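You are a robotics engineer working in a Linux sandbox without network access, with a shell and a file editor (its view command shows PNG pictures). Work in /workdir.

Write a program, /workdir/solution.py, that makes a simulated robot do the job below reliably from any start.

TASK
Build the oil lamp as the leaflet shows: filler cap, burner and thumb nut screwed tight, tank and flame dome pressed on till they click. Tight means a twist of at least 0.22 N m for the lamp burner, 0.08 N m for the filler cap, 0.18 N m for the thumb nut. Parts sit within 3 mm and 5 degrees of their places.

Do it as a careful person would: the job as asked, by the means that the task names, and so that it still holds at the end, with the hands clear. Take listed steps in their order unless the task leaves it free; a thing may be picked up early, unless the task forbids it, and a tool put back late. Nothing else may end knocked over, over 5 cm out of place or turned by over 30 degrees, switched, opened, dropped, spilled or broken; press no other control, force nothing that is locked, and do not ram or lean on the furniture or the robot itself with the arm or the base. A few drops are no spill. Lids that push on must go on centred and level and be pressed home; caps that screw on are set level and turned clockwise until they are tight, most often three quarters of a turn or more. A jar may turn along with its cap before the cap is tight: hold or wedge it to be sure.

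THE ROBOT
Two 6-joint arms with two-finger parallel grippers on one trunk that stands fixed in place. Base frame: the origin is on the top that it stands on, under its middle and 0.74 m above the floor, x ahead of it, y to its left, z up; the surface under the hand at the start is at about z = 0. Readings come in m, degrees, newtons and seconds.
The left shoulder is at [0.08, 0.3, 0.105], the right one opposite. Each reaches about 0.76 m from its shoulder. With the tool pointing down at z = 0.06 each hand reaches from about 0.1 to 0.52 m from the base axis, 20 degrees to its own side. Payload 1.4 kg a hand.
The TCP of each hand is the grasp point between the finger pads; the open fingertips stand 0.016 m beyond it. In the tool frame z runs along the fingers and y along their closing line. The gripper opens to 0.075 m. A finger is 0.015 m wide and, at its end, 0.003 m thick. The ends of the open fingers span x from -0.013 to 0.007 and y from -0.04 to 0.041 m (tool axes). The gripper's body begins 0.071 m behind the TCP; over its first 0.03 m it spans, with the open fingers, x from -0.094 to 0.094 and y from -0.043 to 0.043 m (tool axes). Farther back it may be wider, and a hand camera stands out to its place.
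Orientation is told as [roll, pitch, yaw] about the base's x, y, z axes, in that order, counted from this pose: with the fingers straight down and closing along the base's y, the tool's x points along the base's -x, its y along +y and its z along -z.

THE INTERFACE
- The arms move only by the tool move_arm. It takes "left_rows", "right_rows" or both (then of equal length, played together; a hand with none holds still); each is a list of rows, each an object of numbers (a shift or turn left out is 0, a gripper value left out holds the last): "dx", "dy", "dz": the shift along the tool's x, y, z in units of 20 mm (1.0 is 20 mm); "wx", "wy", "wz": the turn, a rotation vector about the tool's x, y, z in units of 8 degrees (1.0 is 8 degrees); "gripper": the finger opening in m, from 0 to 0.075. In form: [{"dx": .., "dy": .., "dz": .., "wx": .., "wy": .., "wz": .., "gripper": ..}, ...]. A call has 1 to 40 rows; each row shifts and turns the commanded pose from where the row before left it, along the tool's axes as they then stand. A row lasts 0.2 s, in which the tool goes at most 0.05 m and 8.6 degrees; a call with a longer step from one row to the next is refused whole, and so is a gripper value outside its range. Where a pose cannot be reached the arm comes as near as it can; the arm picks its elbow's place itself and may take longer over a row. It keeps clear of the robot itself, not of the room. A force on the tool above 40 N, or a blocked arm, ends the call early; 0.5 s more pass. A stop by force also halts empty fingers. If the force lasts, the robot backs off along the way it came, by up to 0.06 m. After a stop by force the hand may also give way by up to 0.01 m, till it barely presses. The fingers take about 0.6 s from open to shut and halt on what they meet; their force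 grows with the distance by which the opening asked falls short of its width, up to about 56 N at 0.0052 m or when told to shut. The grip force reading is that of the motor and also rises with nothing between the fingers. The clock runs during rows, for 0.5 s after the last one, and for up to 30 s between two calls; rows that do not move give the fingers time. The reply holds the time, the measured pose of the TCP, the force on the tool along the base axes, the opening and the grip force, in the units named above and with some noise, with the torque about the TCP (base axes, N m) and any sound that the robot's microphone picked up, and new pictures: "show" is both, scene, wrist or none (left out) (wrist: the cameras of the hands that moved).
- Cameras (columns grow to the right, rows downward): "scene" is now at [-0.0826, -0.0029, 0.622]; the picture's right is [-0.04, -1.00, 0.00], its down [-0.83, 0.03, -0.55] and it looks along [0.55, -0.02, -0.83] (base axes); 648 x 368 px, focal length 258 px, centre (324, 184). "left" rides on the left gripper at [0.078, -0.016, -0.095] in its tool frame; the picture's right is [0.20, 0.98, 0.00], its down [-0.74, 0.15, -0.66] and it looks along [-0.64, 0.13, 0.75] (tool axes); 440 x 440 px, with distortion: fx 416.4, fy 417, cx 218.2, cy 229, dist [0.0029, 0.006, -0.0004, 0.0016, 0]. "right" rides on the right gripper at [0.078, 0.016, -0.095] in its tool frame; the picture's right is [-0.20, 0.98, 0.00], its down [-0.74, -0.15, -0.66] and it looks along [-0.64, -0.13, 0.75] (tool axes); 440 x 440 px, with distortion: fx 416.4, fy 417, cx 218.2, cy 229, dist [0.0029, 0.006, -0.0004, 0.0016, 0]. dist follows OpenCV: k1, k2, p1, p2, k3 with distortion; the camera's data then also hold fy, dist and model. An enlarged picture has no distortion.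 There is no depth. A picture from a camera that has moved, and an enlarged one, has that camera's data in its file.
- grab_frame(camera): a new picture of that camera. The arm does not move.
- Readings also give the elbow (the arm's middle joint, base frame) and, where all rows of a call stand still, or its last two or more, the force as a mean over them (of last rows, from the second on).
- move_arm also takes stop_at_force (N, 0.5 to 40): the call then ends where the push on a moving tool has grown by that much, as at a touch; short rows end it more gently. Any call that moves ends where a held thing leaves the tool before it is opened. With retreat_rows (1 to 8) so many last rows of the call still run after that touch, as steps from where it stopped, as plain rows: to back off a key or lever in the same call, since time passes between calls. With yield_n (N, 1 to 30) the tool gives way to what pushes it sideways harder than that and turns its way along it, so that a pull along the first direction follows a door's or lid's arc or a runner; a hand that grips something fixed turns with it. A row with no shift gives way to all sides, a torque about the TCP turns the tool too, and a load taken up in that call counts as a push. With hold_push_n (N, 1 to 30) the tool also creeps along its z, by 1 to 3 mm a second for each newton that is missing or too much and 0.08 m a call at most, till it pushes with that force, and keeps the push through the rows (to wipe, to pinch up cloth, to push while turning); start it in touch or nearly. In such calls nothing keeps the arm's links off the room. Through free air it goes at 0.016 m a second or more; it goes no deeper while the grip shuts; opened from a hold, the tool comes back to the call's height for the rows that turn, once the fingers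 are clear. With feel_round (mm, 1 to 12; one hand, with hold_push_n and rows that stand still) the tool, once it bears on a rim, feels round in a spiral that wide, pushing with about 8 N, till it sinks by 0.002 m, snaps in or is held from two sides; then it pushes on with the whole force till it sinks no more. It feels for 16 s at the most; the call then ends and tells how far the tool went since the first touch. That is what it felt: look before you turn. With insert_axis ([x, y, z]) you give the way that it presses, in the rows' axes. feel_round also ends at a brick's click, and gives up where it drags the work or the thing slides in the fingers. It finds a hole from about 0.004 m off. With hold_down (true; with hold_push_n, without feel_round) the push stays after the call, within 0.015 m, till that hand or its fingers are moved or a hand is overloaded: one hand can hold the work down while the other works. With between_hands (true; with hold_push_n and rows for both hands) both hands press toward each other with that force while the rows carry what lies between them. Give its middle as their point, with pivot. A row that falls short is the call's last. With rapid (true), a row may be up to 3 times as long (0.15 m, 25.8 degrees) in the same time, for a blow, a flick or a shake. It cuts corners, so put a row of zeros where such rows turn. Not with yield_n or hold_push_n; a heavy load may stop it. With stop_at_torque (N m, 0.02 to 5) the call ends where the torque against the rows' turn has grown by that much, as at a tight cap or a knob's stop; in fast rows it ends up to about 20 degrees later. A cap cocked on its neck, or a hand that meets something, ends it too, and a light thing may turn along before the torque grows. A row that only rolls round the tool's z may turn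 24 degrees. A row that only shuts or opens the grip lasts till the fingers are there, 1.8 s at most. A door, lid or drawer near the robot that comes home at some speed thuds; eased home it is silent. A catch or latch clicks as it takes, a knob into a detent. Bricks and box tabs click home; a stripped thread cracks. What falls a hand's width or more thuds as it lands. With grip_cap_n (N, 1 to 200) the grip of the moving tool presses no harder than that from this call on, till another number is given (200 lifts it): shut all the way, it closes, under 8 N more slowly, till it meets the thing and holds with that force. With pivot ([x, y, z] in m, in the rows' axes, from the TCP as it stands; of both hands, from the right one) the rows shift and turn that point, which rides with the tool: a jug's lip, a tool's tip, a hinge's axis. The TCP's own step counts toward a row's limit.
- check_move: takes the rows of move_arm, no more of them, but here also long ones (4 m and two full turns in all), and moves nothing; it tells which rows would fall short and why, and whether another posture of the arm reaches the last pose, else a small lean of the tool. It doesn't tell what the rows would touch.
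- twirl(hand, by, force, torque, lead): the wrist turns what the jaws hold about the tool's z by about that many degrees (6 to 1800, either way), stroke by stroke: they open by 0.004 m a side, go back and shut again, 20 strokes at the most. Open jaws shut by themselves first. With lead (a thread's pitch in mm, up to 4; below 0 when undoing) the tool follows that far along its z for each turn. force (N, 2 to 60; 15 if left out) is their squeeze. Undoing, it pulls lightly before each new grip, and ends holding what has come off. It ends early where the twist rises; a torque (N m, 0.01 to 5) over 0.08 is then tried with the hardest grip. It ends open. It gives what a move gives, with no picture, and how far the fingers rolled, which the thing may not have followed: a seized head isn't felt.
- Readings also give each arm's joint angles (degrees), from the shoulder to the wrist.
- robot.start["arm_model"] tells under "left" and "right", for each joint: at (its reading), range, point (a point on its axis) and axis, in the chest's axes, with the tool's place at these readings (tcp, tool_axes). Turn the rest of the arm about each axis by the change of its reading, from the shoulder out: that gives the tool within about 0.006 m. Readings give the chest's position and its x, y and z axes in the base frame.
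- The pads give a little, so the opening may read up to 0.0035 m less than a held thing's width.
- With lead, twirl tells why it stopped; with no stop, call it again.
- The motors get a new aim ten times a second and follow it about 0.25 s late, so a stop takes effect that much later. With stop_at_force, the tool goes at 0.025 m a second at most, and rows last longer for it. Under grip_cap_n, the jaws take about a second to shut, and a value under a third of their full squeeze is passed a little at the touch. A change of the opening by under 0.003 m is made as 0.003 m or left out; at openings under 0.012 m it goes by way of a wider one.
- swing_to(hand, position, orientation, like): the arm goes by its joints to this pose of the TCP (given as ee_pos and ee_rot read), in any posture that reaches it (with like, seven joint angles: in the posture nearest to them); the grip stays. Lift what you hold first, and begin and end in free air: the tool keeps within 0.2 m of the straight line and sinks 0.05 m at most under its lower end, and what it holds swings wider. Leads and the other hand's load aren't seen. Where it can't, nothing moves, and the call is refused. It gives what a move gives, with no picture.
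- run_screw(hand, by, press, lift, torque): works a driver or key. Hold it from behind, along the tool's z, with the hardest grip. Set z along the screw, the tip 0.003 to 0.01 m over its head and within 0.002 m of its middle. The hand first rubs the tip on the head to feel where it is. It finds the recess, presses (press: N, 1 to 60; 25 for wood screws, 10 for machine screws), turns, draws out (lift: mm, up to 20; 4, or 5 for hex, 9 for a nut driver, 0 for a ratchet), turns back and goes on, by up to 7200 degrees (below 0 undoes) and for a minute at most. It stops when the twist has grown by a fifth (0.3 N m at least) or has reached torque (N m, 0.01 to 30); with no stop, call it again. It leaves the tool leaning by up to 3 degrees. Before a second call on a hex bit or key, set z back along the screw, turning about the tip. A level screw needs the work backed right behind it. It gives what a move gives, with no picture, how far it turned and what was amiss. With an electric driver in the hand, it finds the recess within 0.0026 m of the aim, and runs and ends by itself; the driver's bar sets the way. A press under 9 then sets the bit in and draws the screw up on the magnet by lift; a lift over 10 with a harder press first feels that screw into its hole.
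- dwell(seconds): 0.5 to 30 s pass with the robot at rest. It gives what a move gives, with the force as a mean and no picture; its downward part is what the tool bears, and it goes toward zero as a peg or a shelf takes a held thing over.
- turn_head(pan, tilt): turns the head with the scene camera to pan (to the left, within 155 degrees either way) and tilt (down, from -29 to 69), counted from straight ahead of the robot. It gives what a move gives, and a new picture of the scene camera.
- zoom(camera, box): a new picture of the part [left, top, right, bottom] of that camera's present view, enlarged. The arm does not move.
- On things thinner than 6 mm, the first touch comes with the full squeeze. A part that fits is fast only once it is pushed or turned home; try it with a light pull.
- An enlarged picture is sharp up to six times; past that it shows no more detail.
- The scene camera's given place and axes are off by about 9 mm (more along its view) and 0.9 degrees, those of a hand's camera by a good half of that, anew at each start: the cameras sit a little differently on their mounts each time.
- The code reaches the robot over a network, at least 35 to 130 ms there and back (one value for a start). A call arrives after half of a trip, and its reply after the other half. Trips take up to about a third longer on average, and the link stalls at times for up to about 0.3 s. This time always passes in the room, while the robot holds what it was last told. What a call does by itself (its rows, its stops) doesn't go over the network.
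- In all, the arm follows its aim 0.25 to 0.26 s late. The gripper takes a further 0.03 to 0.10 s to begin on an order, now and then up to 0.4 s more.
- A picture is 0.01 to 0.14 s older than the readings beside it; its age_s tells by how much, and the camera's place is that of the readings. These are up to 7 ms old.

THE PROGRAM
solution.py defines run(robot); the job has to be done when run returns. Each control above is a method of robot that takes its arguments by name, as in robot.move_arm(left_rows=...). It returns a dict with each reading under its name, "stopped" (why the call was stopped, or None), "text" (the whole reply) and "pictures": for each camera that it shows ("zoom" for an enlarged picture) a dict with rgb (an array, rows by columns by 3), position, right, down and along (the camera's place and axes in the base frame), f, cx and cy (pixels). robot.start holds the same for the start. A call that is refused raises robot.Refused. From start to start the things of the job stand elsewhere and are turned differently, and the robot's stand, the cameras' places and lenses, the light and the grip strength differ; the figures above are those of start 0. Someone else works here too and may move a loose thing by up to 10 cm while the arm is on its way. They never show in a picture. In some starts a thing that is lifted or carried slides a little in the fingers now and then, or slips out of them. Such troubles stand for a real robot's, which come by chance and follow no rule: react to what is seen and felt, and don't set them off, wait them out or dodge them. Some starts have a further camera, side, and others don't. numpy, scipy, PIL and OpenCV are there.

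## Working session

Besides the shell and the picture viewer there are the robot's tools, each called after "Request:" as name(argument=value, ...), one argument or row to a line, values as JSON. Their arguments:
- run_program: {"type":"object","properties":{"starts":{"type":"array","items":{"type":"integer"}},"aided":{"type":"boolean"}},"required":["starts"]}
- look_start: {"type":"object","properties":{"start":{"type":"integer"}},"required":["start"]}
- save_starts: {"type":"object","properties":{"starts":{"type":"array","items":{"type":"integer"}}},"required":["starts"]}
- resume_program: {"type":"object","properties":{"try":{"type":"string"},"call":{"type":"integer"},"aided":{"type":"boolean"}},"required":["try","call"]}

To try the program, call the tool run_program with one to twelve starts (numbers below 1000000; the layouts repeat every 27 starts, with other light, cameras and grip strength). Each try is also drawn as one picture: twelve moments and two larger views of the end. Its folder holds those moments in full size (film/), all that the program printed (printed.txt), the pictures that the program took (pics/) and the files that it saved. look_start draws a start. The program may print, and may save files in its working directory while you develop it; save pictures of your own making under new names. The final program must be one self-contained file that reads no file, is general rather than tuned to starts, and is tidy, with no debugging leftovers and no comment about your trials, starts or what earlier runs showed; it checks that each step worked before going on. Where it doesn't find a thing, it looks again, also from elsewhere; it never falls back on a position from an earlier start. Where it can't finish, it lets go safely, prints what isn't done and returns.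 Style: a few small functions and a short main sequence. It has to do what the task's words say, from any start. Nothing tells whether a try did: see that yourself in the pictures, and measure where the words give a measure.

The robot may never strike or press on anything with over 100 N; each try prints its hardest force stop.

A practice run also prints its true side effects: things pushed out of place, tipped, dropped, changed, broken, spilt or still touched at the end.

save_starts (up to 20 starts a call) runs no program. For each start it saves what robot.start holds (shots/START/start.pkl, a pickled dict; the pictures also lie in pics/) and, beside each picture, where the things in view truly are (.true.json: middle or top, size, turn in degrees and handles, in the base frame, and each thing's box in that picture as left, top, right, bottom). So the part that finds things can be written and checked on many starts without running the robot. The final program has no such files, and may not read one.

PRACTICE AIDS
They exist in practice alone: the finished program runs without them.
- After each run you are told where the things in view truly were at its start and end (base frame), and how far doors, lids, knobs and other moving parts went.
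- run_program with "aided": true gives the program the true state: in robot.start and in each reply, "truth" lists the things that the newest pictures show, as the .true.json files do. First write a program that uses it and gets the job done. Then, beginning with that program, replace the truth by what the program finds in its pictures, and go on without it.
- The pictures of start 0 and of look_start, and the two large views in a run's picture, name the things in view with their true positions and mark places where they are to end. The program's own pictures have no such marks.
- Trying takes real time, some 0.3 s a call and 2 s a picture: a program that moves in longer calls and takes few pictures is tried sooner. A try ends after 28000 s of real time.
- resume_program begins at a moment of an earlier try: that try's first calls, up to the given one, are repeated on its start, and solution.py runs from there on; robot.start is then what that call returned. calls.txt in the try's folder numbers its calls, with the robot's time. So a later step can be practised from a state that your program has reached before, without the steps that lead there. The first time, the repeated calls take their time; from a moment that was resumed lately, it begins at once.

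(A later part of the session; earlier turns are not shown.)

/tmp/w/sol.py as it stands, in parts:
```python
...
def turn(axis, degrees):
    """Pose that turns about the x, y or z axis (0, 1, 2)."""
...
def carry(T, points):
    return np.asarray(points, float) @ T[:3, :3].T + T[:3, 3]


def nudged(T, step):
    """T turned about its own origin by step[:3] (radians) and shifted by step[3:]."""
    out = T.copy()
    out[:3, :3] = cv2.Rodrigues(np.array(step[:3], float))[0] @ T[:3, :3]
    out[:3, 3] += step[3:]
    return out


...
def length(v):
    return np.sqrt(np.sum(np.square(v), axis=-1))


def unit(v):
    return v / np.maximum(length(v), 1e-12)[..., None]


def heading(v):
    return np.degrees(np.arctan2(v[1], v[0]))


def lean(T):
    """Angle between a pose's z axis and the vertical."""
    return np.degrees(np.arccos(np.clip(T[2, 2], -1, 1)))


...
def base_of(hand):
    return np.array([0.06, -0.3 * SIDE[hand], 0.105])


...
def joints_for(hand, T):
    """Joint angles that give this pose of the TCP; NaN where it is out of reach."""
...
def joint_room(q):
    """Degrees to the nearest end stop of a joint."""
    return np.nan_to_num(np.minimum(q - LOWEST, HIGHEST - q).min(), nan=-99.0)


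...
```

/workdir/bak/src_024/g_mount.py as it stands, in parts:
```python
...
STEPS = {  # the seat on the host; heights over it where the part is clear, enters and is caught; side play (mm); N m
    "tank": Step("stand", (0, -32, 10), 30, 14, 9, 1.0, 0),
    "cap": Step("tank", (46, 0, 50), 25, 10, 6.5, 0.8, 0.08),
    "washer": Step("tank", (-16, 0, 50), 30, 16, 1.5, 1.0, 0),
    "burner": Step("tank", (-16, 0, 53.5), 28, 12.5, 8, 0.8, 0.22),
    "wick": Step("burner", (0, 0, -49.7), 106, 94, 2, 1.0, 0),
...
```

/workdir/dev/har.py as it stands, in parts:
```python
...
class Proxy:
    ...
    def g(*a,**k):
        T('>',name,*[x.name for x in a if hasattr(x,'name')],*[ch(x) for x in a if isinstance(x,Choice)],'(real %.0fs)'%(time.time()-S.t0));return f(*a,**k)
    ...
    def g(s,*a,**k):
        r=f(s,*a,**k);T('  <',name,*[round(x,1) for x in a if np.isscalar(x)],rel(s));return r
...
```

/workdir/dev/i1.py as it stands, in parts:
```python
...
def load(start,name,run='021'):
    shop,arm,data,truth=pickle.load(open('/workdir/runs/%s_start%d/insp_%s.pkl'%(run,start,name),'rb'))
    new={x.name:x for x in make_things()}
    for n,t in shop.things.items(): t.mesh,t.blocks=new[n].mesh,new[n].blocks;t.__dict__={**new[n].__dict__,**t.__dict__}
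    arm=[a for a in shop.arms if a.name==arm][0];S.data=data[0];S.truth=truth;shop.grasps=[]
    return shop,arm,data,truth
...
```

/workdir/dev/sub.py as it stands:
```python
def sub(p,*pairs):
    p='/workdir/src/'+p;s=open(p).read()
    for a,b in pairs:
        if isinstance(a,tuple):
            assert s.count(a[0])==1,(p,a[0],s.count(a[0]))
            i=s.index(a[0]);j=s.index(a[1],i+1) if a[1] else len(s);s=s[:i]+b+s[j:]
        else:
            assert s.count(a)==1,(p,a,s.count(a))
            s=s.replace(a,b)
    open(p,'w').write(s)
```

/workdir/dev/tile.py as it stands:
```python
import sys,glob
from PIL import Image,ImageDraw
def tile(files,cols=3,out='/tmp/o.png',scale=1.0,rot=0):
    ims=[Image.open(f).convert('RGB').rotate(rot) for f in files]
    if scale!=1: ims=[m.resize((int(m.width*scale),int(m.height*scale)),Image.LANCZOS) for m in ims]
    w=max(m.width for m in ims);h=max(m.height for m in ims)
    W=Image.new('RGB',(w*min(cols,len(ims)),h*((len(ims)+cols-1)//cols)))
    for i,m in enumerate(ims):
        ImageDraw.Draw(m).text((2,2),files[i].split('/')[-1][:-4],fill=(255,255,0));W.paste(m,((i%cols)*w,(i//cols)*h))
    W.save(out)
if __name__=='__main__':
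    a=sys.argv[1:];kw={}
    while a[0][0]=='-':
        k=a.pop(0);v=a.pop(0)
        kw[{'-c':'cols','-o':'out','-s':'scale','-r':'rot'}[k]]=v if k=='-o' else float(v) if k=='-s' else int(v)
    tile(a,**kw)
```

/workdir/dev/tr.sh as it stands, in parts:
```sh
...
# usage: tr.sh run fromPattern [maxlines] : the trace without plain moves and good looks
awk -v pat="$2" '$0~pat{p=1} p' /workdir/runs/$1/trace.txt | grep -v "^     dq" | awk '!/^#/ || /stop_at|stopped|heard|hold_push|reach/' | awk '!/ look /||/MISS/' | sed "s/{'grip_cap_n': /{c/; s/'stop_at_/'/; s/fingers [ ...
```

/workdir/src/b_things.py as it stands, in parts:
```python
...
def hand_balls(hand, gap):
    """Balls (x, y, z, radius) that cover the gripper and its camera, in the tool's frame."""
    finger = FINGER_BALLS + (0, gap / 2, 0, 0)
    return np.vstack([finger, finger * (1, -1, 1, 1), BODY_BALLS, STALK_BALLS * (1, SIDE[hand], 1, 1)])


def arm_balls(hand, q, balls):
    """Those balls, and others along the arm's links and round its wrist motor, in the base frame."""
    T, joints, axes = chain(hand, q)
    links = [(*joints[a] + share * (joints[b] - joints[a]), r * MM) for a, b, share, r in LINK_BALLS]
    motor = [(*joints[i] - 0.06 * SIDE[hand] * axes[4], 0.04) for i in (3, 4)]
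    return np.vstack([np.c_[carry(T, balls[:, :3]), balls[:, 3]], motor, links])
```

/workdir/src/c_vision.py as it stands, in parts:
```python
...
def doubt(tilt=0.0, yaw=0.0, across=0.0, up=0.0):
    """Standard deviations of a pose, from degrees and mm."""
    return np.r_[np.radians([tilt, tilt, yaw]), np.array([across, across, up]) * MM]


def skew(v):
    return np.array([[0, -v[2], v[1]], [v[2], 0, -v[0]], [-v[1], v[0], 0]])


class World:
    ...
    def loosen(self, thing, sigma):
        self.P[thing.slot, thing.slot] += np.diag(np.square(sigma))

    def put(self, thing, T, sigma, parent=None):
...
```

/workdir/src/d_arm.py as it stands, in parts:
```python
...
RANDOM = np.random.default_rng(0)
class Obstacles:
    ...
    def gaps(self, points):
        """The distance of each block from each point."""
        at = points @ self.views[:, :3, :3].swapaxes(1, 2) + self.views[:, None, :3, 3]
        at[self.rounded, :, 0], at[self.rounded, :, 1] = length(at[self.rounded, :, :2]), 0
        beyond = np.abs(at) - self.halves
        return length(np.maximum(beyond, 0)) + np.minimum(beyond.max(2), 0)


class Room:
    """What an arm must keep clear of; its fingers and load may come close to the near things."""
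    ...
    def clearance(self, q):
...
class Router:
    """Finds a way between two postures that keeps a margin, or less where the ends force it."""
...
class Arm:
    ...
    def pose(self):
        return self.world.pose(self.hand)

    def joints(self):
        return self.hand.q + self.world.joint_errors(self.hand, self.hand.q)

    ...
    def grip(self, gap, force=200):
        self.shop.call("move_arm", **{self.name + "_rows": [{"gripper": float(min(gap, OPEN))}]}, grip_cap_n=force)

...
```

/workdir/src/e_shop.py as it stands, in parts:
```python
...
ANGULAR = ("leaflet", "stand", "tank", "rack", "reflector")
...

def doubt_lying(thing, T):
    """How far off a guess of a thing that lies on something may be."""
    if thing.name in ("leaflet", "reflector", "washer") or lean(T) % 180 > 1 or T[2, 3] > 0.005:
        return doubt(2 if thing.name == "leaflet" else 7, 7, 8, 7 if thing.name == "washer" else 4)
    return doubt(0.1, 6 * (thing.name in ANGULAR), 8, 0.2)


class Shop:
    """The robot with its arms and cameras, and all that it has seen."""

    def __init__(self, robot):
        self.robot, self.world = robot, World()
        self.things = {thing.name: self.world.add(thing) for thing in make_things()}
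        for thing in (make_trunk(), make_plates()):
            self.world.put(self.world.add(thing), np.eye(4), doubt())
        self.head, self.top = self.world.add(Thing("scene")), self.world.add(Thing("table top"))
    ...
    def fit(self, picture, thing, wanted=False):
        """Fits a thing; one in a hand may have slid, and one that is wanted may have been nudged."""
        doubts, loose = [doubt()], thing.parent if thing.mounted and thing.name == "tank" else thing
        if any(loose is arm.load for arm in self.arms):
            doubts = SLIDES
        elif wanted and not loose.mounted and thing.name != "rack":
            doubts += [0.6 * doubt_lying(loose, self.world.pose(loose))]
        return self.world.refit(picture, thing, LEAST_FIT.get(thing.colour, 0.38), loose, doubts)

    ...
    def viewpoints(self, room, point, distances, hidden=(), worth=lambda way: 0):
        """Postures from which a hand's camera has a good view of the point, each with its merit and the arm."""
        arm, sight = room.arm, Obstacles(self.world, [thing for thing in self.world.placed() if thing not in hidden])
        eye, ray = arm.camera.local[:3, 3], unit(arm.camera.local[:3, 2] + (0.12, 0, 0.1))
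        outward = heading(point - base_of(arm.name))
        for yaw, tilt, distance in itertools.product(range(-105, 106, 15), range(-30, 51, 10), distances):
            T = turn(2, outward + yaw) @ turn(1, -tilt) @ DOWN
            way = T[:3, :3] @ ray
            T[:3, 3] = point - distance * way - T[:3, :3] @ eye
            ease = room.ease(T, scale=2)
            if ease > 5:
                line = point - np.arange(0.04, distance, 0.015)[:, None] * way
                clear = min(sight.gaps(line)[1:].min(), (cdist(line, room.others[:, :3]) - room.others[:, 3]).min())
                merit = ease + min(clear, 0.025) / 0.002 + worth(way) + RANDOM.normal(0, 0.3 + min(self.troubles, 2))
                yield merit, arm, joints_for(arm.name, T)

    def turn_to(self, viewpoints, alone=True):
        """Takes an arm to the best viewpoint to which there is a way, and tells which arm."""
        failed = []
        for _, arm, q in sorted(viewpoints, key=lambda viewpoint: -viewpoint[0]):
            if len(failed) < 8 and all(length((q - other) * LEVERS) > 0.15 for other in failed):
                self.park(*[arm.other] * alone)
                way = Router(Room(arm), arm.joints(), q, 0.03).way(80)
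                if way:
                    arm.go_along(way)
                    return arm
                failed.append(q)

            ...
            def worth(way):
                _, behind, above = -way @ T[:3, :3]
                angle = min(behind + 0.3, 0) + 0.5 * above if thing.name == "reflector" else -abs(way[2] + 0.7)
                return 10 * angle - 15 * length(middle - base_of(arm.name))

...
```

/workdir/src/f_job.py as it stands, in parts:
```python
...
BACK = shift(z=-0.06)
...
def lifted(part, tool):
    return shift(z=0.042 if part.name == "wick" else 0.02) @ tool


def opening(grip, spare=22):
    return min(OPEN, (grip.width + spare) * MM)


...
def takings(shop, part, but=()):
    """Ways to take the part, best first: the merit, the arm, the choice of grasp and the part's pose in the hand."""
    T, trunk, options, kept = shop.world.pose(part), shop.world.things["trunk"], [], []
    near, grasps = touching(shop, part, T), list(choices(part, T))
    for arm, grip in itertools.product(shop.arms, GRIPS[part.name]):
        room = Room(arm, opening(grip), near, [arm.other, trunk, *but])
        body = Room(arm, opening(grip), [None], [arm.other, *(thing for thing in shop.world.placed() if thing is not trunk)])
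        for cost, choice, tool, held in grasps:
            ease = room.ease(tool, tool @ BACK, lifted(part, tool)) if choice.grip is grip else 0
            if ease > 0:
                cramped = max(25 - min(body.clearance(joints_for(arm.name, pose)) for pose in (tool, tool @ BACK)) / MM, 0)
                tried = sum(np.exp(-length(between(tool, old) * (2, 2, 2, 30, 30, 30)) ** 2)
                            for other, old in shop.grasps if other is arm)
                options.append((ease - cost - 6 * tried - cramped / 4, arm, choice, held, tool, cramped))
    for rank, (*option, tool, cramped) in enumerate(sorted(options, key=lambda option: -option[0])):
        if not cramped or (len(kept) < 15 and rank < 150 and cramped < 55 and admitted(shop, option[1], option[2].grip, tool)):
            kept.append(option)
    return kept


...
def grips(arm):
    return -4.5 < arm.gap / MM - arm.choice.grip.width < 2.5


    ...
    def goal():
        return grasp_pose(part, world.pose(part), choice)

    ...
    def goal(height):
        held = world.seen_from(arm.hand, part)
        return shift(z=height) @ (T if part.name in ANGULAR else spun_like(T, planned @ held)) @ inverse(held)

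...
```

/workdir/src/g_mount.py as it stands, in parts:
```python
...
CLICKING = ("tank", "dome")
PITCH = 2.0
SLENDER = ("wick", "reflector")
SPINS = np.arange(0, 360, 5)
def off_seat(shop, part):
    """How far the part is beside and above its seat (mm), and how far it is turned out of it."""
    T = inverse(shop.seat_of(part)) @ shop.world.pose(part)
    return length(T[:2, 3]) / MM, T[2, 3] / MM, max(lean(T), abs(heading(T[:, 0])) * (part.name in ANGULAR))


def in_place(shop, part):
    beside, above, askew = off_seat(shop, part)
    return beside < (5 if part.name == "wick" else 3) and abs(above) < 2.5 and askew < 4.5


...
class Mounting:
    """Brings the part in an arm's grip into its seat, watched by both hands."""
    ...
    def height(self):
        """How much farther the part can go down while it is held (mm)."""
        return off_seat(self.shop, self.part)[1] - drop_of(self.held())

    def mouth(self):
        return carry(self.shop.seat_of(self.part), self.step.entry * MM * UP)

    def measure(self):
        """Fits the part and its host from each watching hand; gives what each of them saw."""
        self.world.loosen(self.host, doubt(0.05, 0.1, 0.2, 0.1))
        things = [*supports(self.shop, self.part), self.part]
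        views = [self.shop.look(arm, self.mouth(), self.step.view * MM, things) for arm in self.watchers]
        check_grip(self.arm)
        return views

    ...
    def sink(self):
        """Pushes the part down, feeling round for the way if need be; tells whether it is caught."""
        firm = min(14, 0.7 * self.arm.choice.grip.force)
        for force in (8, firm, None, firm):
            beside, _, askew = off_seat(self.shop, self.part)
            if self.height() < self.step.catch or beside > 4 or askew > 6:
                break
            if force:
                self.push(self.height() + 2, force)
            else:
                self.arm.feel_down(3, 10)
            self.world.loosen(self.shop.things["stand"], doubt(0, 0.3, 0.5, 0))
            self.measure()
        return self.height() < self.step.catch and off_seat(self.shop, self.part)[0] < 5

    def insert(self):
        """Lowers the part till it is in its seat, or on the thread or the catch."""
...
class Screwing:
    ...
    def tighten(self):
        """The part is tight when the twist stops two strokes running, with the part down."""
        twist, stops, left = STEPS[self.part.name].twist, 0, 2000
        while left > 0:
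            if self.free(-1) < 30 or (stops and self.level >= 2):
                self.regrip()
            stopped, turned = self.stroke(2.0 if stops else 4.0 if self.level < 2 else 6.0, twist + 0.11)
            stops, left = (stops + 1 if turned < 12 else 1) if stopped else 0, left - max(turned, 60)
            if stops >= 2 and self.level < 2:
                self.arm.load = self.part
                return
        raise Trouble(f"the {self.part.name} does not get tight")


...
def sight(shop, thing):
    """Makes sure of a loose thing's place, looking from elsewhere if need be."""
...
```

```bash
cd /workdir; for p in "11 washer:.the.left.hand" "6 washer:.the.left.hand" "6 tank:.the.left" "3 wick:.the.left.hand" "3 washer:.the.left.arm" "11 wick:.the.left.arm"; do set -- $p; echo "--- $p"; grep -B7 "^!! $2" runs/027_start$1/trace.txt | sed "s/{'grip_cap_n': /{c/; s/'stop_at_/'/; s/  */ /g" | cut -c1-190 | grep -v "^!!" | tail -15; done
```

```text
--- 11 washer:.the.left.hand
#203 t393 L n3 p [397.5 129.7 51. ] F [-1.8 0.8 -0.1] M [-0.02, 0.05, -0.02] g69.8/0 
#204 t394 L n4 {'force': 15} p [402.1 125.6 36.5] F [0. 0.5 1.1] M [0.07, 0.0, 0.0] g69.8/0 
#205 t396 L n3 p [402.2 127.6 30.5] F [-1.6 0.6 -0.1] M [0.06, -0.03, -0.02] g69.8/0 
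#206 t397 L n3 p [403.6 126.6 32.3] F [-0.8 0.3 -0.8] M [-0.01, -0.01, -0.03] g69.8/0 
#207 t398 L n3 p [403.7 126.5 32.4] F [-0.7 0.6 -0.3] M [0.01, 0.02, -0.01] g69.8/0 
#208 t399 L n3 p [403.6 126.5 32.6] F [ 1.2 -0.5 -0.5] M [0.03, 0.01, -0.04] g69.8/0 
#209 t401 L n1 {c25} p [403.1 126.2 32.7] F [ 1.8 -0.8 0.2] M [-0.09, 0.21, -0.18] g54.0/26 
--
#233 t440 L n3 p [400.2 121.4 51.1] F [-0.4 0.2 1.1] M [0.02, 0.0, 0.03] g72.0/0 
#234 t442 L n4 {'force': 15} p [406.4 125.1 33.3] F [-0. -0.1 1.1] M [0.01, 0.03, 0.02] g72.0/0 
#235 t443 L n3 p [405.1 123.5 30.8] F [-1.9 1. 0.2] M [0.0, 0.01, -0.01] g72.0/0 
#236 t444 L n3 p [408. 124. 33.3] F [-1.8 0.8 -0.2] M [0.0, 0.0, 0.0] g72.0/0 
#237 t445 L n3 p [406.6 123.4 32.9] F [ 1.2 -0.8 0.4] M [-0.03, 0.07, 0.01] g72.0/0 
#238 t446 L n3 p [405.8 124.1 31.8] F [ 2.1 -1.1 0.3] M [0.03, 0.02, 0.0] g72.0/0 
#239 t448 L n1 {c25} p [405. 123.1 31. ] F [ 0.5 0.5 -0.2] M [-0.7, -0.54, -0.09] g54.0/25 
--- 6 washer:.the.left.hand
#347 t666 L n4 {'force': 15} p [402.8 325.1 32.7] F [-0.1 0.1 0.6] M [0.0, 0.02, 0.0] g69.7/0 
#348 t667 L n3 p [403.5 326.7 31.3] F [-2.2 -0.5 0.2] M [0.05, 0.01, -0.01] g69.7/0 
#349 t669 L n3 p [403.8 324.9 31.4] F [-0.6 0.2 0.5] M [0.02, 0.02, -0.03] g69.7/0 
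#350 t670 L n3 p [402.6 326.4 30.6] F [0.6 0. 0.4] M [0.05, 0.0, 0.04] g69.7/0 
#351 t671 L n3 p [402.8 325.7 30.9] F [-1.4 -0.1 -0.9] M [0.05, 0.01, -0.03] g69.7/0 
#352 t672 L n3 p [402.9 326. 31.2] F [-0.5 0.2 -0.4] M [0.01, 0.0, 0.05] g69.7/0 
#353 t674 L n1 {c25} p [403.7 326.2 31. ] F [-1.7 -0.3 -0.4] M [0.51, -0.43, -0.07] g53.7/20 
--- 6 tank:.the.left
#83 t191 L n4 {'force': 15} p [500.1 203.4 42. ] F [-0.1 0.2 0.9] M [0.07, 0.03, 0.0] g75.1/0 
#84 t192 L n3 p [502.3 202.2 36.8] F [-3.6 0.2 -0.6] M [0.05, -0.05, -0.05] g75.1/0 
#85 t194 L n3 p [501.6 202.1 37.8] F [-2.7 0.2 -0.5] M [0.02, -0.02, -0.01] g75.1/0 
#86 t195 L n3 p [501.4 202.1 38.2] F [ 0.6 -0.1 -0.1] M [0.03, -0.05, -0.02] g75.1/0 
#87 t196 L n3 p [498.7 202.7 36.2] F [ 3.4 0.4 -0.1] M [0.01, 0.0, 0.01] g75.1/0 
#88 t197 L n3 p [501. 202.6 38.2] F [-1.1 0.2 -0.7] M [0.03, -0.05, 0.01] g75.1/0 
#89 t199 L n1 {c200} p [499.6 204.8 44.9] F [-0.4 1.9 7.8] M [0.4, -0.05, -0.06] g61.5/53 
--- 3 wick:.the.left.hand
#460 t854 L n3 p [394.1 482.4 146.8] F [-0.3 0.1 1.1] M [0.01, 0.01, -0.03] g31.3/0 
#461 t856 L n4 {'force': 15} p [404. 487.4 133. ] F [-0. -0. 0.8] M [-0.01, 0.03, 0.0] g31.3/0 
#462 t857 L n3 p [404.6 488.3 129.7] F [-0.8 -0.7 0.5] M [0.05, 0.03, -0.01] g31.3/0 
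#463 t858 L n3 p [406.6 488.5 132.1] F [-1.1 -0.9 -0.3] M [0.02, 0.02, 0.02] g31.3/0 
#464 t859 L n3 p [403.9 487.6 129.9] F [1.7 1. 0.7] M [0.03, 0.03, -0.02] g31.3/0 
#465 t860 L n3 p [404. 488.4 130.4] F [-0.2 -0.9 -1.1] M [0.01, 0.06, 0.0] g31.3/0 
#466 t863 L n1 {c15} p [406.3 488.4 133.2] F [-0.8 -0.7 -0.8] M [0.06, 0.0, 0.0] g0.0/26 
--- 3 washer:.the.left.arm
#269 t517 L n15 p [425.1 390.5 222.2] F [ 0.1 -0.5 0.2] M [0.03, 0.01, 0.0] g69.7/0 
#270 t519 L n9 p [370.2 421.2 67. ] F [-0.2 -0.3 1. ] M [-0.03, 0.04, -0.04] g69.7/0 
 #271 look L: fingers 0.79/0.2, washer 0.78/1.7, wick 0.42/8.1, reflector 0.51/1.3 
#272 t521 L n5 p [383.4 428.9 44.4] F [-1.2 -0.8 -0.1] M [-0.07, -0.01, 0.01] g69.7/0 
 #273 look L: fingers 0.83/0.0, washer 0.77/0.2, wick 0.50/2.3, reflector 0.59/0.3 
#274 t523 L n3 p [390. 433.3 37.4] F [-1.6 -0.8 -0.5] M [-0.04, -0.01, 0.04] g69.7/0 
#275 t524 L n4 {'force': 15} p [395.1 434.9 28.2] F [-1.2 1. 3.6] M [-0.1, -0.01, -0.1] g72.2/0 stopped in row 3: 
--- 11 wick:.the.left.arm
 < push 98.6 8 rel [2.6 2.1 0.7] lean 0.4 yaw 109 err [ 0.4 -3.1 -0. ] ttilt 0
 #498 look L: fingers 0.76/0.1, tank 0.88/0.8, burner 0.61/1.6, wick 0.57/12.4, stand 0.66/0.3, cap 0.83/0.5, washer 0.80/0.3, collar 0.59/1.2 
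 #499 look R: tank 0.61/0.3, burner 0.60/0.2, rack 0.56/0.2, washer 0.64/0.1 MISS wick
 < measure rel [2.4 3.4 5.7] lean 10.2 yaw 110 err [ 7. -10.6 4.1] ttilt 0
#500 t886 R n25 p [ 162. -101.2 214.4] F [0.3 0.3 1.4] M [-0.05, -0.01, 0.03] g56.3/0 
#501 t888 R n8 p [ 117. -107.6 151.8] F [0.2 0.4 0.8] M [-0.01, 0.05, 0.03] g56.3/0 
#502 t890 L n12 {'force': 12} p [258.6 -8.5 156.9] F [-1.7 1.2 0. ] M [0.04, 0.02, 0.01] g8.0/18 stopped in row 5: 
```

```bash
cd /workdir; F="s/{'grip_cap_n': /{c/; s/'stop_at_/'/; s/  */ /g"; awk '/^> mount wick/{p=1} p' runs/027_start3/trace.txt | grep -v "^#" | sed "$F" | cut -c1-170 | head -12; for p in "3 wick:.the.wick.does" "12 wick:.the.wick.does" "12 cap:.the.cap.does" "7 tank:.the.tank" "11 chimney:"; do set -- $p; echo "--- $p"; grep -B9 -A14 "^!! $2" runs/027_start$1/trace.txt | grep -v "^#\|bearings\|survey\|recover" | sed "$F" | cut -c1-190 | head -9; done
```

```text
> mount wick (real 785s)
> take wick left w9 f2 t35 a0 (real 786s)
 #457 look L: fingers 0.87/0.0, wick 0.53/0.3, rack 0.76/0.7, reflector 0.74/0.5 
 #459 look L: fingers 0.89/0.0, wick 0.53/1.3, rack 0.72/1.1, reflector 0.74/0.0 
!! wick: the left hand has no proper grip
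> recover (real 797s)
 #482 bearings scene True stand 0.74/0.0, tank 0.76/0.2, rack 0.63/0.0, cap 0.78/0.0, washer 0.69/0.1, burner 0.51/0.1, wick 0.61/0.0, collar 0.61/0.1, dome 0.71/0.0, nut
 survey leaflet [606,86,130]; stand [8,1,0]; rack [416,502,48]; wick [10,2,15]; collar [5,-1,0]; dome [6,0,0]; nut [6,-1,0]; chimney [8,-1,0]; reflector [10,1,-1] L52
 #484 bearings left camera True rack 0.59/0.0, wick 0.64/0.1, reflector 0.76/0.0
 find wick True 1.5s
 #484 review gone [] wick [10,2,-1]
> mount wick (real 822s)
--- 3 wick:.the.wick.does
 < push 98.5 8 rel [ 1. -2.5 0.2] lean 2.6 yaw -0 err [ 0. -0.8 -0.5] ttilt 2
 #524 look L: fingers 0.76/0.0, tank 0.87/1.0, burner 0.64/0.9, wick 0.76/0.3, stand 0.84/0.0, cap 0.80/0.2, washer 0.79/0.0, collar 0.62/0.3, dome 0.74/0.1, chimney 0.42/0.3 
 #525 look R: fingers 0.95/0.0, burner 0.65/0.2, wick 0.52/0.7 MISS tank
 < measure rel [-0.2 -3.6 0.4] lean 2.6 yaw 0 err [-0.1 0.9 -0.3] ttilt 2
> let_go left burner (real 888s)
 #528 look L: fingers 0.85/0.0, tank 0.93/0.2, burner 0.58/0.4, wick 0.77/0.5, stand 0.69/0.0, cap 0.80/0.2, washer 0.68/0.1, collar 0.63/0.1, dome 0.78/0.1, chimney 0.45/0.1 
 #529 look R: fingers 0.80/0.0, tank 0.71/0.3, burner 0.64/0.2, wick 0.83/4.3, cap 0.85/0.2, washer 0.69/0.1 
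!! wick: the wick does not show in its place
--- 12 wick:.the.wick.does
 < push 99.9 8 rel [0.6 3.1 0.6] lean 1.1 yaw 40 err [ 0.8 -1.3 0.8] ttilt 0
 #518 look L: fingers 0.73/0.0, tank 0.86/1.9, burner 0.62/0.4, wick 0.68/0.3, stand 0.86/0.2, cap 0.82/0.6, washer 0.77/0.7, collar 0.73/1.3, dome 0.75/0.5, nut 0.63/0.4 
 #519 look R: fingers 0.96/0.0, tank 0.83/0.9, burner 0.58/0.5, rack 0.57/0.3, reflector 0.61/0.4 MISS wick
 < measure rel [ 0.7 2. -0.3] lean 0.7 yaw 39 err [-0.1 -1.3 0. ] ttilt 0
> let_go left burner (real 931s)
 #522 look L: fingers 0.74/0.0, tank 0.84/1.1, burner 0.65/0.5, wick 0.75/0.8, stand 0.81/0.2, cap 0.79/0.3, washer 0.73/0.1, collar 0.67/0.4, dome 0.85/0.4, nut 0.67/0.1, chimney 0.72/0.0 
 #523 look R: fingers 0.83/0.1, tank 0.70/0.5, burner 0.59/0.0, wick 0.73/3.4, rack 0.51/0.7, cap 0.82/0.4, washer 0.57/0.1, reflector 0.60/0.2 
!! wick: the wick does not show in its place
--- 12 cap:.the.cap.does
 < stroke (4.0, 0.19) (True, 39) level 1.01 off 0.2 1.2 0.4 true z 68.0 yaw -69
 < stroke (2.0, 0.19) (True, 1) level 1.00 off 0.2 1.2 0.4 true z 68.0 yaw -69
> let_go right tank (real 457s)
 #250 look R: fingers 0.68/0.0, tank 0.74/0.8, cap 0.62/0.7, stand 0.51/0.5 
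!! cap: the cap does not show in its place
> recheck cap (real 478s)
--- 7 tank:.the.tank
 < measure rel [0.3 0.7 2.1] lean 0.5 yaw -0 
 < push 10 36 rel [0.3 0.7 0.3] lean 0.8 yaw -0 
> let_go left stand (real 241s)
 #129 look L: fingers 0.79/0.0, stand 0.56/1.0, tank 0.75/1.0, chimney 0.55/0.6 
 #130 look R: fingers 0.76/0.0, stand 0.60/0.2, tank 0.61/2.2, rack 0.49/0.1, burner 0.73/0.0 
!! tank: the tank does not show in its place
--- 11 chimney:
 < push 21.4 8 rel [-1.7 0.2 1.1] lean 1.4 yaw -159 err [2.6 2.4 0.2] ttilt 2
 #1013 look R: fingers 0.77/0.1, chimney 0.45/0.8, rack 0.44/1.2, nut 0.60/0.2 MISS tank collar
 #1014 look L: fingers 0.75/0.0, tank 0.87/0.2, collar 0.56/0.3, chimney 0.65/1.6, washer 0.66/0.2, burner 0.63/0.0, dome 0.65/0.0 
 < measure rel [ 0.4 -0.8 1.5] lean 0.5 yaw -159 err [1.2 2.2 0.7] ttilt 2
> let_go right collar (real 1855s)
 #1017 look R: fingers 0.83/0.0, chimney 0.71/3.5, rack 0.60/1.3, nut 0.60/0.3 MISS tank collar
 #1018 look L: fingers 0.76/0.0, tank 0.84/0.2, collar 0.56/0.0, chimney 0.56/4.0, stand 0.60/0.1, washer 0.64/0.1, burner 0.65/0.0, dome 0.63/0.0, reflector 0.40/0.1 
!! chimney: the chimney does not show in its place
> recheck chimney (real 1884s)
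```

```bash
cd /workdir; python3 dev/tile.py -c 4 -s 380 -o /tmp/w/o.png runs/027_start3/v457.jpg runs/027_start3/v459.jpg runs/027_start3/v528.jpg runs/027_start3/v529.jpg runs/027_start12/v250.jpg runs/027_start7/v130.jpg runs/027_start11/v1017.jpg runs/027_start11/v1018.jpg; ls runs/027_start3/ | grep -n "v27[0-9]\|v45" | tr '\n' ' '
```

```text
114:v271.jpg 115:v273.jpg 167:v451.jpg 168:v454.jpg 169:v457.jpg 170:v459.jpg bash:  7517 Killed                     python3 dev/tile.py -c 4 -s 380 -o /tmp/w/o.png runs/027_start3/v457.jpg runs/027_start3/v459.jpg runs/027_start3/v528.jpg runs/027_start3/v529.jpg runs/027_start12/v250.jpg runs/027_start7/v130.jpg runs/027_start11/v1017.jpg runs/027_start11/v1018.jpg
```

View /tmp/w/o.png

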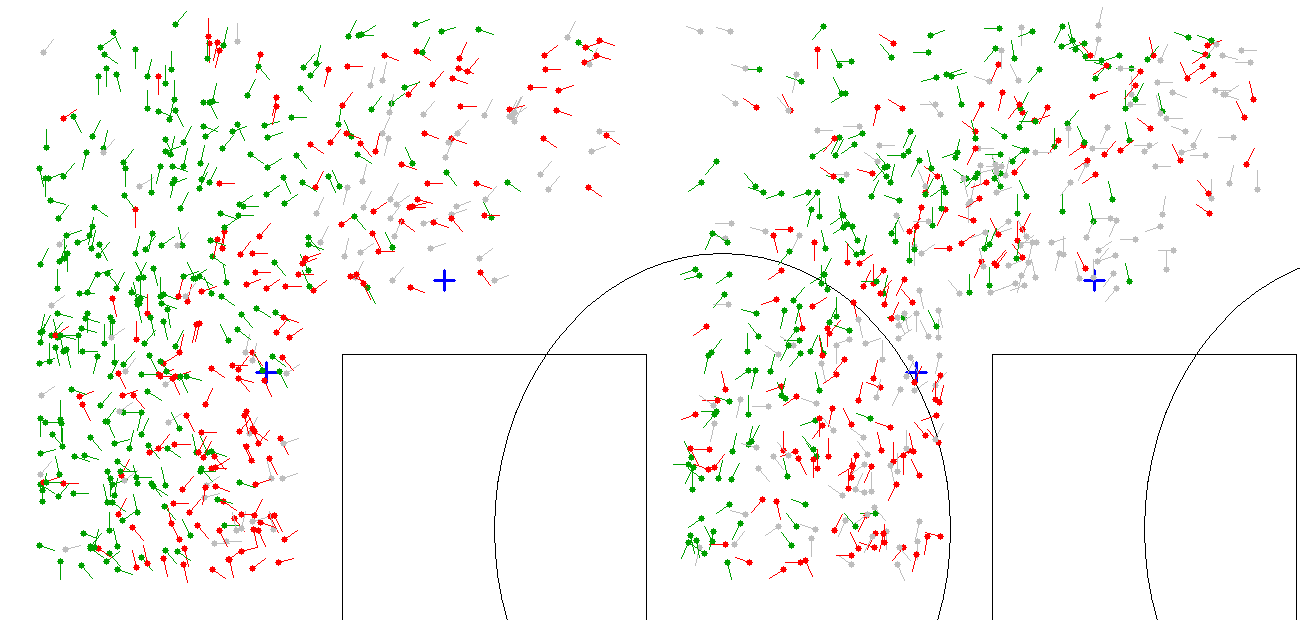

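```bash
cd /workdir; head -8 dev/tile.py; python3 dev/tile.py -c 4 -s 0.8 -o /tmp/w/o.png runs/027_start3/v457.jpg runs/027_start3/v459.jpg runs/027_start3/v528.jpg runs/027_start3/v529.jpg runs/027_start12/v250.jpg runs/027_start7/v130.jpg runs/027_start11/v1017.jpg runs/027_start11/v1018.jpg
```

```text
import sys,glob
from PIL import Image,ImageDraw
def tile(files,cols=3,out='/tmp/o.png',scale=1.0,rot=0):
    ims=[Image.open(f).convert('RGB').rotate(rot) for f in files]
    if scale!=1: ims=[m.resize((int(m.width*scale),int(m.height*scale)),Image.LANCZOS) for m in ims]
    w=max(m.width for m in ims);h=max(m.height for m in ims)
    W=Image.new('RGB',(w*min(cols,len(ims)),h*((len(ims)+cols-1)//cols)))
    for i,m in enumerate(ims):
```

View /tmp/w/o.png

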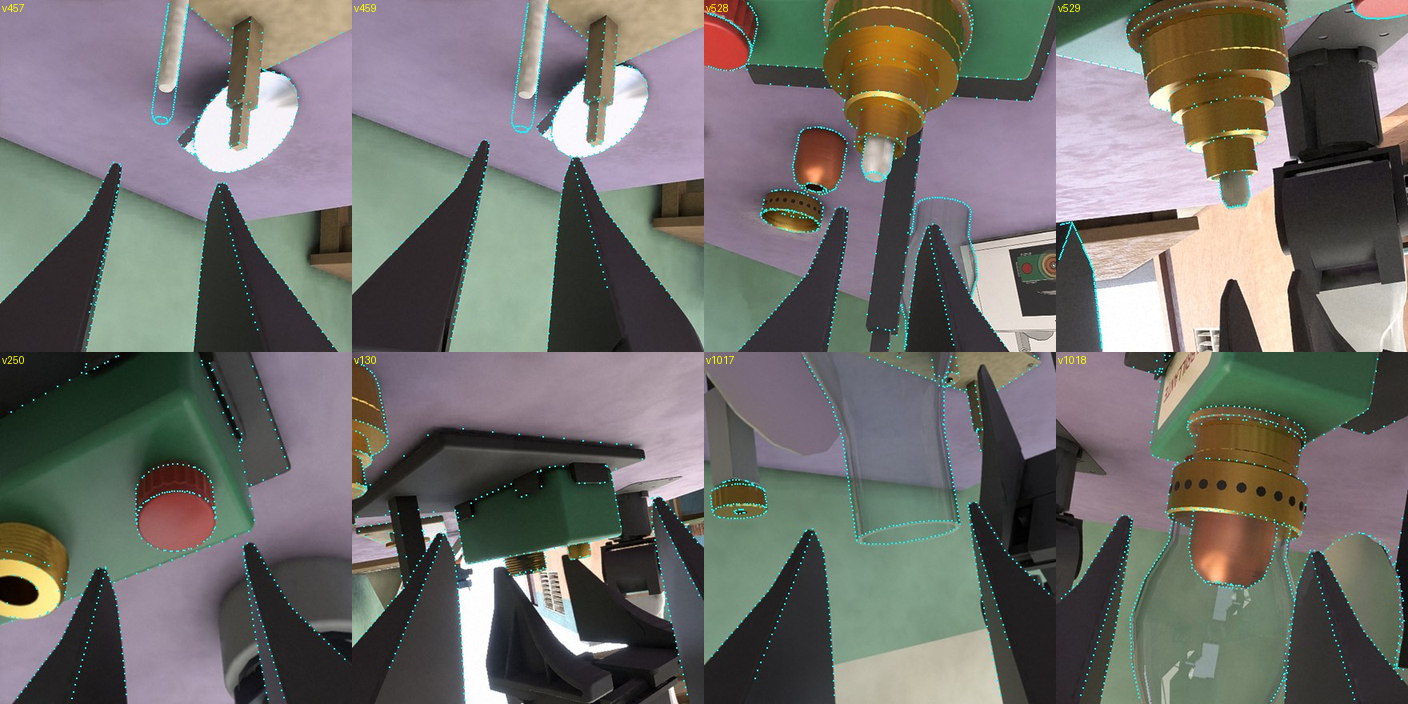

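```bash
cd /workdir; F="s/{'grip_cap_n': /{c/; s/'stop_at_/'/; s/  */ /g; s/fingers [0-9.\/]*,* //"; for p in "12 reflector" "6 chimney"; do set -- $p; echo "--- $p"; awk "/^> mount $2/{p=1} p" runs/027_start$1/trace.txt | grep -v "^#\|bearings\|survey\|recover\| ask " | sed "$F" | cut -c1-150 | head -34; done
```

```text
--- 12 reflector
> mount reflector (real 1267s)
> take reflector left w16 f0 t60 a0 (real 1267s)
 #712 look L: reflector 0.55/5.6 
 #714 look L: reflector 0.55/0.9 
 #724 look L: reflector 0.55/0.5 
 #727 look L: reflector 0.57/0.1, chimney 0.42/8.2 
 #728 look L: reflector 0.57/0.0, chimney 0.43/0.5 MISS tank stand
 < measure rel [ 1.5 0. 82.3] lean 0.3 yaw -1 
!! reflector: the lamp is not where it was
 #745 look L: reflector 0.58/0.1 
> mount reflector (real 1324s)
 #748 look L: reflector 0.57/0.0, chimney 0.33/4.0 
 #749 look L: reflector 0.56/0.0, chimney 0.37/0.1 MISS tank stand
 < measure rel [-0.2 0.1 82.9] lean 0.4 yaw -1 
!! reflector: the lamp is not where it was
 #766 look L: reflector 0.58/0.2 
> mount reflector (real 1365s)
 #769 look L: reflector 0.57/0.1, chimney 0.33/2.5 
 #770 look L: reflector 0.57/0.0, chimney 0.34/0.0 MISS tank stand
 < measure rel [ 1.4 0.2 82.5] lean 0.5 yaw -0 
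!! reflector: the lamp is not where it was
 #787 look L: reflector 0.57/0.2 
> mount reflector (real 1410s)
 #790 look L: reflector 0.56/0.1, chimney 0.39/1.1 
 #791 look L: reflector 0.57/0.0, chimney 0.36/0.5 MISS tank stand
 < measure rel [-0.4 1.4 81.9] lean 0.2 yaw -0 
!! reflector: the lamp is not where it was
 #808 look L: reflector 0.58/0.1 
> mount reflector (real 1460s)
 #811 look L: reflector 0.56/0.0, chimney 0.33/1.8 
 #812 look L: reflector 0.57/0.0, chimney 0.33/0.3 MISS tank stand
 < measure rel [-1.2 -0.6 80.1] lean 0.4 yaw -0 
!! reflector: the lamp is not where it was
 #829 look L: reflector 0.57/0.1 
--- 6 chimney
> mount chimney (real 1856s)
> take chimney right w40 f1 t45 a0 (real 1857s)
 #973 look R: chimney 0.50/6.9 
 #975 look R: chimney 0.45/1.3 
 #986 look R: chimney 0.52/6.4 
 #989 look R: chimney 0.57/2.9, rack 0.62/8.8 
 #990 look R: chimney 0.61/0.2, rack 0.64/0.4 MISS tank collar
 < measure rel [-4.1 -3.4 62. ] lean 3.7 yaw 166 err [ 1.9 -1.9 1.1] ttilt 4
!! chimney: the lamp is not where it was
 #1007 look R: chimney 0.53/0.5 
> mount chimney (real 1917s)
 #1010 look R: chimney 0.53/0.2, rack 0.51/5.1, reflector 0.54/2.5 
 #1011 look R: chimney 0.59/0.3, rack 0.49/0.3, reflector 0.49/0.3 MISS tank collar
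 < measure rel [ 1. -2.7 59.6] lean 0.4 yaw 166 err [ 2.4 1.2 -0.1] ttilt 1
 #1013 look R: chimney 0.55/0.3, rack 0.44/2.7 MISS tank collar
 < measure rel [ 0.7 -1.2 53. ] lean 0.4 yaw 166 err [3.8 2. 1.2] ttilt 1
!! chimney: the lamp is not where it was
 #1030 look R: chimney 0.61/5.0 
> mount chimney (real 1965s)
 #1033 look R: chimney 0.45/1.0, rack 0.52/3.8, reflector 0.46/0.8 
 #1034 look R: chimney 0.48/0.5, rack 0.51/0.2, reflector 0.46/0.3 MISS tank collar
 < measure rel [-2.6 5.5 60.9] lean 1.2 yaw 170 err [5.2 9.9 0.1] ttilt 2
 #1036 look R: chimney 0.49/0.2, rack 0.42/2.2, reflector 0.64/0.3 MISS tank collar
 < measure rel [ 2.9 0.6 52.6] lean 0.8 yaw 171 err [4.4 9. 0.8] ttilt 3
 #1039 look R: chimney 0.50/0.1, rack 0.45/0.8, reflector 0.61/0.2 MISS tank collar
 < measure rel [ 0.1 -0.4 51.9] lean 0.2 yaw 171 err [4.6 9.1 1.1] ttilt 2
 #1040 look R: chimney 0.50/0.0, rack 0.46/0.1, reflector 0.61/0.1 MISS tank collar
 < measure rel [ 0.2 -0.4 51.8] lean 0.2 yaw 171 err [ 4.5 10.1 1. ] ttilt 2
 #1041 look R: chimney 0.50/0.1, rack 0.47/0.1, reflector 0.60/0.1 MISS tank collar
 < measure rel [ 0.5 -0.4 51.7] lean 0.4 yaw 171 err [ 5.4 10.1 0.9] ttilt 2
 #1043 look R: chimney 0.47/0.4, rack 0.43/1.1 MISS tank collar
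 < measure rel [-7. 0.3 21.3] lean 1.2 yaw 171 err [3.6 8.8 1.5] ttilt 0
!! chimney: the lamp is not where it was
 #1060 look R: chimney 0.56/0.3 
```

```bash
cd /tmp/w; cat > t38.py <<'EOF'
import sys; sys.path.insert(0,'/workdir/dev')
from har import *
def fix(shop):
    shop.park=lambda *a:None
    return shop
for run in('027_start12','027_start6'):
  for f in [f for f in sorted(glob.glob('/workdir/runs/%s/trouble*.pkl'%run),key=lambda f:int(re.findall(r'\d+',f)[-1])) if int(re.findall(r'\d+',f)[-1])>(700 if '12' in run else 980)][:2]:
    shop,tr=pickle.load(open(f,'rb'));arm=[a for a in shop.arms if a.load][0];job=Mounting(shop,arm);o=arm.other
    print(f[-28:],'stand',shop.world.pose(shop.things['stand'])[:2,3]*1e3,'q',arm.joints().round(),'other',o.joints().round(),'clear %.0f'%(Room(o).clearance(o.joints())*1e3))
    room=Room(o);room.others=np.vstack([room.others,arm_balls(arm.name,joints_for(arm.name,job.goal(0)),hand_balls(arm.name,OPEN))])
    hidden=[t for t in shop.things.values() if t.mounted or t is job.part]
    for D in((.2,.25,.3),(.15,.35,.4)):
        V=sorted(shop.viewpoints(room,job.mouth(),D,hidden),key=lambda v:-v[0]);print('  ',D,len(V),[(round(v[0]),v[2].round().astype(int).tolist(),bool(Router(Room(o),o.joints(),v[2],.03).way(80))) for v in V[:3]])
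EOF
OMP_NUM_THREADS=1 python3 t38.py
```

```text
s/027_start12/trouble728.pkl stand [186.2 -71.2] q [ 75.   3.  82.  42. 120.  22.] other [ -0. -25.  69.  45.  90.   0.] clear 121
   (0.2, 0.25, 0.3) 1 [(8, [28, -36, 99, 83, 68, -28], True)]
   (0.15, 0.35, 0.4) 0 []
s/027_start12/trouble749.pkl stand [185.8 -71.5] q [ 75.   2.  83.  42. 121.  22.] other [ -1. -25.  69.  45.  89.   0.] clear 118
   (0.2, 0.25, 0.3) 1 [(8, [28, -36, 99, 83, 68, -28], False)]
   (0.15, 0.35, 0.4) 0 []
ns/027_start6/trouble990.pkl stand [202.9  98.6] q [76.  7. 70. 54. 94.  5.] other [  2. -25.  70.  45.  92.  -0.] clear 122
   (0.2, 0.25, 0.3) 0 []
   (0.15, 0.35, 0.4) 0 []
s/027_start6/trouble1013.pkl stand [202.6  99.2] q [76. 13. 61. 62. 94.  6.] other [  2. -25.  70.  45.  92.  -0.] clear 113
   (0.2, 0.25, 0.3) 0 []
   (0.15, 0.35, 0.4) 0 []
```

```bash
cd /workdir; cat > /tmp/w/p5.py <<'EOF'
import sys; sys.path.insert(0,'/workdir/dev')
from sub import sub
sub('e_shop.py',
(("        outward = heading(point - base_of(arm.name))\n","    def turn_to"),
'''        outward, views = heading(point - base_of(arm.name)), []
        for rolls in ((0,), (-30, 30), (-60, 60), (-90, 90)):
            for yaw, tilt, roll, distance in itertools.product(range(-135, 136, 15), range(-30, 51, 10), rolls, distances):
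                T = turn(2, outward + yaw) @ turn(1, -tilt) @ DOWN @ nudged(np.eye(4), np.r_[np.radians(roll) * ray, 0, 0, 0])
                way = T[:3, :3] @ ray
                T[:3, 3] = point - distance * way - T[:3, :3] @ eye
                ease = room.ease(T, scale=2)
                if ease > 5:
                    line = point - np.arange(0.04, distance, 0.015)[:, None] * way
                    clear = min(sight.gaps(line)[1:].min(), (cdist(line, room.others[:, :3]) - room.others[:, 3]).min())
                    merit = ease + min(clear, 0.025) / 0.002 + worth(way) - abs(roll) / 30
                    views.append((merit + RANDOM.normal(0, 0.3 + min(self.troubles, 2)), arm, joints_for(arm.name, T)))
            if len(views) > 80:
                break
        return views

'''),
("Router(Room(arm), arm.joints(), q, 0.03).way(80)","Router(Room(arm), arm.joints(), q, 0.03).way(80 + 40 * len(failed))"),
("""        elif wanted and not loose.mounted and thing.name != "rack":""","""        elif wanted and loose.parent is None and thing.name != "rack":"""),
(("def doubt_lying","class Shop"),
'''def doubt_lying(thing, T):
    """How far off a guess of a thing that lies on something may be."""
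    if thing.name == "wick" and lean(T) < 20:
        return doubt(2, 0, 8, 0.7)
    if thing.name in ("leaflet", "reflector", "washer") or lean(T) % 180 > 1 or T[2, 3] > 0.005:
        return doubt(2 if thing.name == "leaflet" else 7, 7, 8, 7 if thing.name == "washer" else 4)
    return doubt(0.1, 6 * (thing.name in ANGULAR), 8, 0.2)


'''))
sub('c_vision.py',
("""        self.P[thing.slot, thing.slot] += np.diag(np.square(sigma))
""",'''        """Adds doubt; what is held turns about the pads."""
        root = np.diag(sigma)
        if thing.name in STEPS and thing.parent and thing.parent.q is not None:
            root[3:, :3] = -skew(thing.local[:3, 3]) @ root[:3, :3]
        self.P[thing.slot, thing.slot] += root @ root.T
'''))
sub('f_job.py',
("""    return -4.5 < arm.gap / MM - arm.choice.grip.width < 2.5
""","""    width = arm.choice.grip.width
    return width - 4.5 < arm.gap / MM < width / np.cos(np.radians(arm.choice.askew)) + 2.5
"""),
("""        for cost, choice, tool, held in grasps:
            ease = room.ease(tool, tool @ BACK, lifted(part, tool)) if choice.grip is grip else 0
""","""        shut = Room(arm, opening(grip, 0), [None], [arm.other, trunk, part, *but])
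        for cost, choice, tool, held in grasps:
            ease = room.ease(tool, tool @ BACK, lifted(part, tool)) if choice.grip is grip else 0
            ease = min(ease, shut.ease(tool, scale=0.5)) if ease > 0 and grip.under else ease
"""))
sub('g_mount.py',
("""    return length(T[:2, 3]) / MM, T[2, 3] / MM, max(""","""    at_mouth = carry(T, max(STEPS[part.name].entry * MM - T[2, 3], 0) * UP)
    return length(at_mouth[:2]) / MM, T[2, 3] / MM, max("""),
("""    return beside < (5 if part.name == "wick" else 3) and abs(above) < 2.5 and askew < 4.5""","""    return beside < 3.5 and abs(above) < 2.5 and askew < (4.5 if part.mesh.radius > 0.03 else 7)"""),
("""            self.world.loosen(self.shop.things["stand"], doubt(0, 0.3, 0.5, 0))
            self.measure()
""","""            self.world.loosen(self.shop.things["stand"], doubt(0, 0.3, 0.5, 0))
            if force != GENTLE or self.height() > self.step.catch:
                self.measure()
"""),
("for force in (8, firm, None, firm):","for force in (GENTLE, firm, None, firm):"),
("PITCH = 2.0\n","PITCH = 1.5\nGENTLE = 8\n"),
("twist, 0, 2000","twist, 0, 3200"))
EOF
python3 /tmp/w/p5.py; cd /tmp/w; sed -i 's/for D in((.2,.25,.3),(.15,.35,.4)):/for D in((.2,.25,.3),):/' t38.py; OMP_NUM_THREADS=1 python3 t38.py
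```

```text
s/027_start12/trouble728.pkl stand [186.2 -71.2] q [ 75.   3.  82.  42. 120.  22.] other [ -0. -25.  69.  45.  90.   0.] clear 121
   (0.2, 0.25, 0.3) 4 [(12, [36, -43, 105, 77, 79, -57], True), (8, [28, -36, 99, 83, 68, -28], False), (6, [74, -40, 104, 80, 113, -17], False)]
s/027_start12/trouble749.pkl stand [185.8 -71.5] q [ 75.   2.  83.  42. 121.  22.] other [ -1. -25.  69.  45.  89.   0.] clear 118
   (0.2, 0.25, 0.3) 5 [(17, [18, -39, 115, 68, 50, -80], True), (13, [37, -43, 105, 77, 78, -57], True), (10, [74, -40, 104, 80, 113, -16], False)]
ns/027_start6/trouble990.pkl stand [202.9  98.6] q [76.  7. 70. 54. 94.  5.] other [  2. -25.  70.  45.  92.  -0.] clear 122
   (0.2, 0.25, 0.3) 0 []
s/027_start6/trouble1013.pkl stand [202.6  99.2] q [76. 13. 61. 62. 94.  6.] other [  2. -25.  70.  45.  92.  -0.] clear 113
   (0.2, 0.25, 0.3) 0 []
```

```bash
cd /tmp/w; cat > t39.py <<'EOF'
import sys; sys.path.insert(0,'/workdir/dev')
from har import *
for f in('027_start12/trouble728','027_start6/trouble990'):
    shop,tr=pickle.load(open('/workdir/runs/%s.pkl'%f,'rb'));arm=[a for a in shop.arms if a.load][0];job=Mounting(shop,arm);o=arm.other
    room=Room(o);room.others=np.vstack([room.others,arm_balls(arm.name,joints_for(arm.name,job.goal(0)),hand_balls(arm.name,OPEN))]);pt=job.mouth()
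    eye,ray=o.camera.local[:3,3],unit(o.camera.local[:3,2]+(.12,0,.1));rng=np.random.default_rng(0);ok=[];ik=0;why=collections.Counter()
    for k in range(30000):
        R=Rotation.random(random_state=rng).as_matrix();way=R@ray
        if way[2]>.1: continue
        d=rng.uniform(.13,.42);T_=np.eye(4);T_[:3,:3]=R;T_[:3,3]=pt-d*way-R@eye;q=joints_for(o.name,T_)
        if joint_room(q)<5: continue
        ik+=1;c=room.clearance(q)
        if c>.012: ok.append((heading(-way),np.degrees(np.arcsin(-way[2])),d*1e3,c*1e3,*q))
        else:
            B=arm_balls(o.name,q,room.balls);g=room.obstacles.gaps(B[:,:3])-B[:,3];ot=(cdist(B[:,:3],room.others[:,:3])-B[:,3:]-room.others[:,3]).min()-.018
            why['other' if abs(ot-c)<1e-9 else getattr(room.obstacles.owners[g.min(1).argmin()],'name','table') if abs(g.min()-c)<1e-9 else 'self']+=1
    print(f,pt*1e3,'ik',ik,'ok',len(ok),dict(why));ok=np.array(ok);print(ok[np.argsort(ok[:,0])][::max(1,len(ok)//12)].round().astype(int))
EOF
OMP_NUM_THREADS=1 python3 t39.py
```

```text
027_start12/trouble728 [246.  -94.8 211.5] ik 613 ok 8 {'other': 533, 'self': 53, 'trunk': 15, 'reflector': 4}
[[-134    9  239   19   76  -47  113   71  116    2]
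 [-133   14  236   13   41  -43  108   72   80  -11]
 [-132   11  246   20   84  -44  110   76  122    1]
 [-129   11  237   18    7  -39  110   80   46  -28]
 [-127   11  237   21   29  -45  111   71   68  -25]
 [-114   -3  219   21   -3  -38  120   77   30  -63]
 [ -97   10  224   20   12  -42  114   74   50  -87]
 [ -95    9  225   20   10  -48  119   70   49  -93]]
027_start6/trouble990 [179.7 125.8 104.3] ik 826 ok 1 {'table': 35, 'other': 310, 'trunk': 184, 'chimney': 134, 'self': 106, 'collar': 50, 'dome': 5, 'tank': 1}
[[ 91  50 180  13 -20  -4 150  79  26  28]]
```

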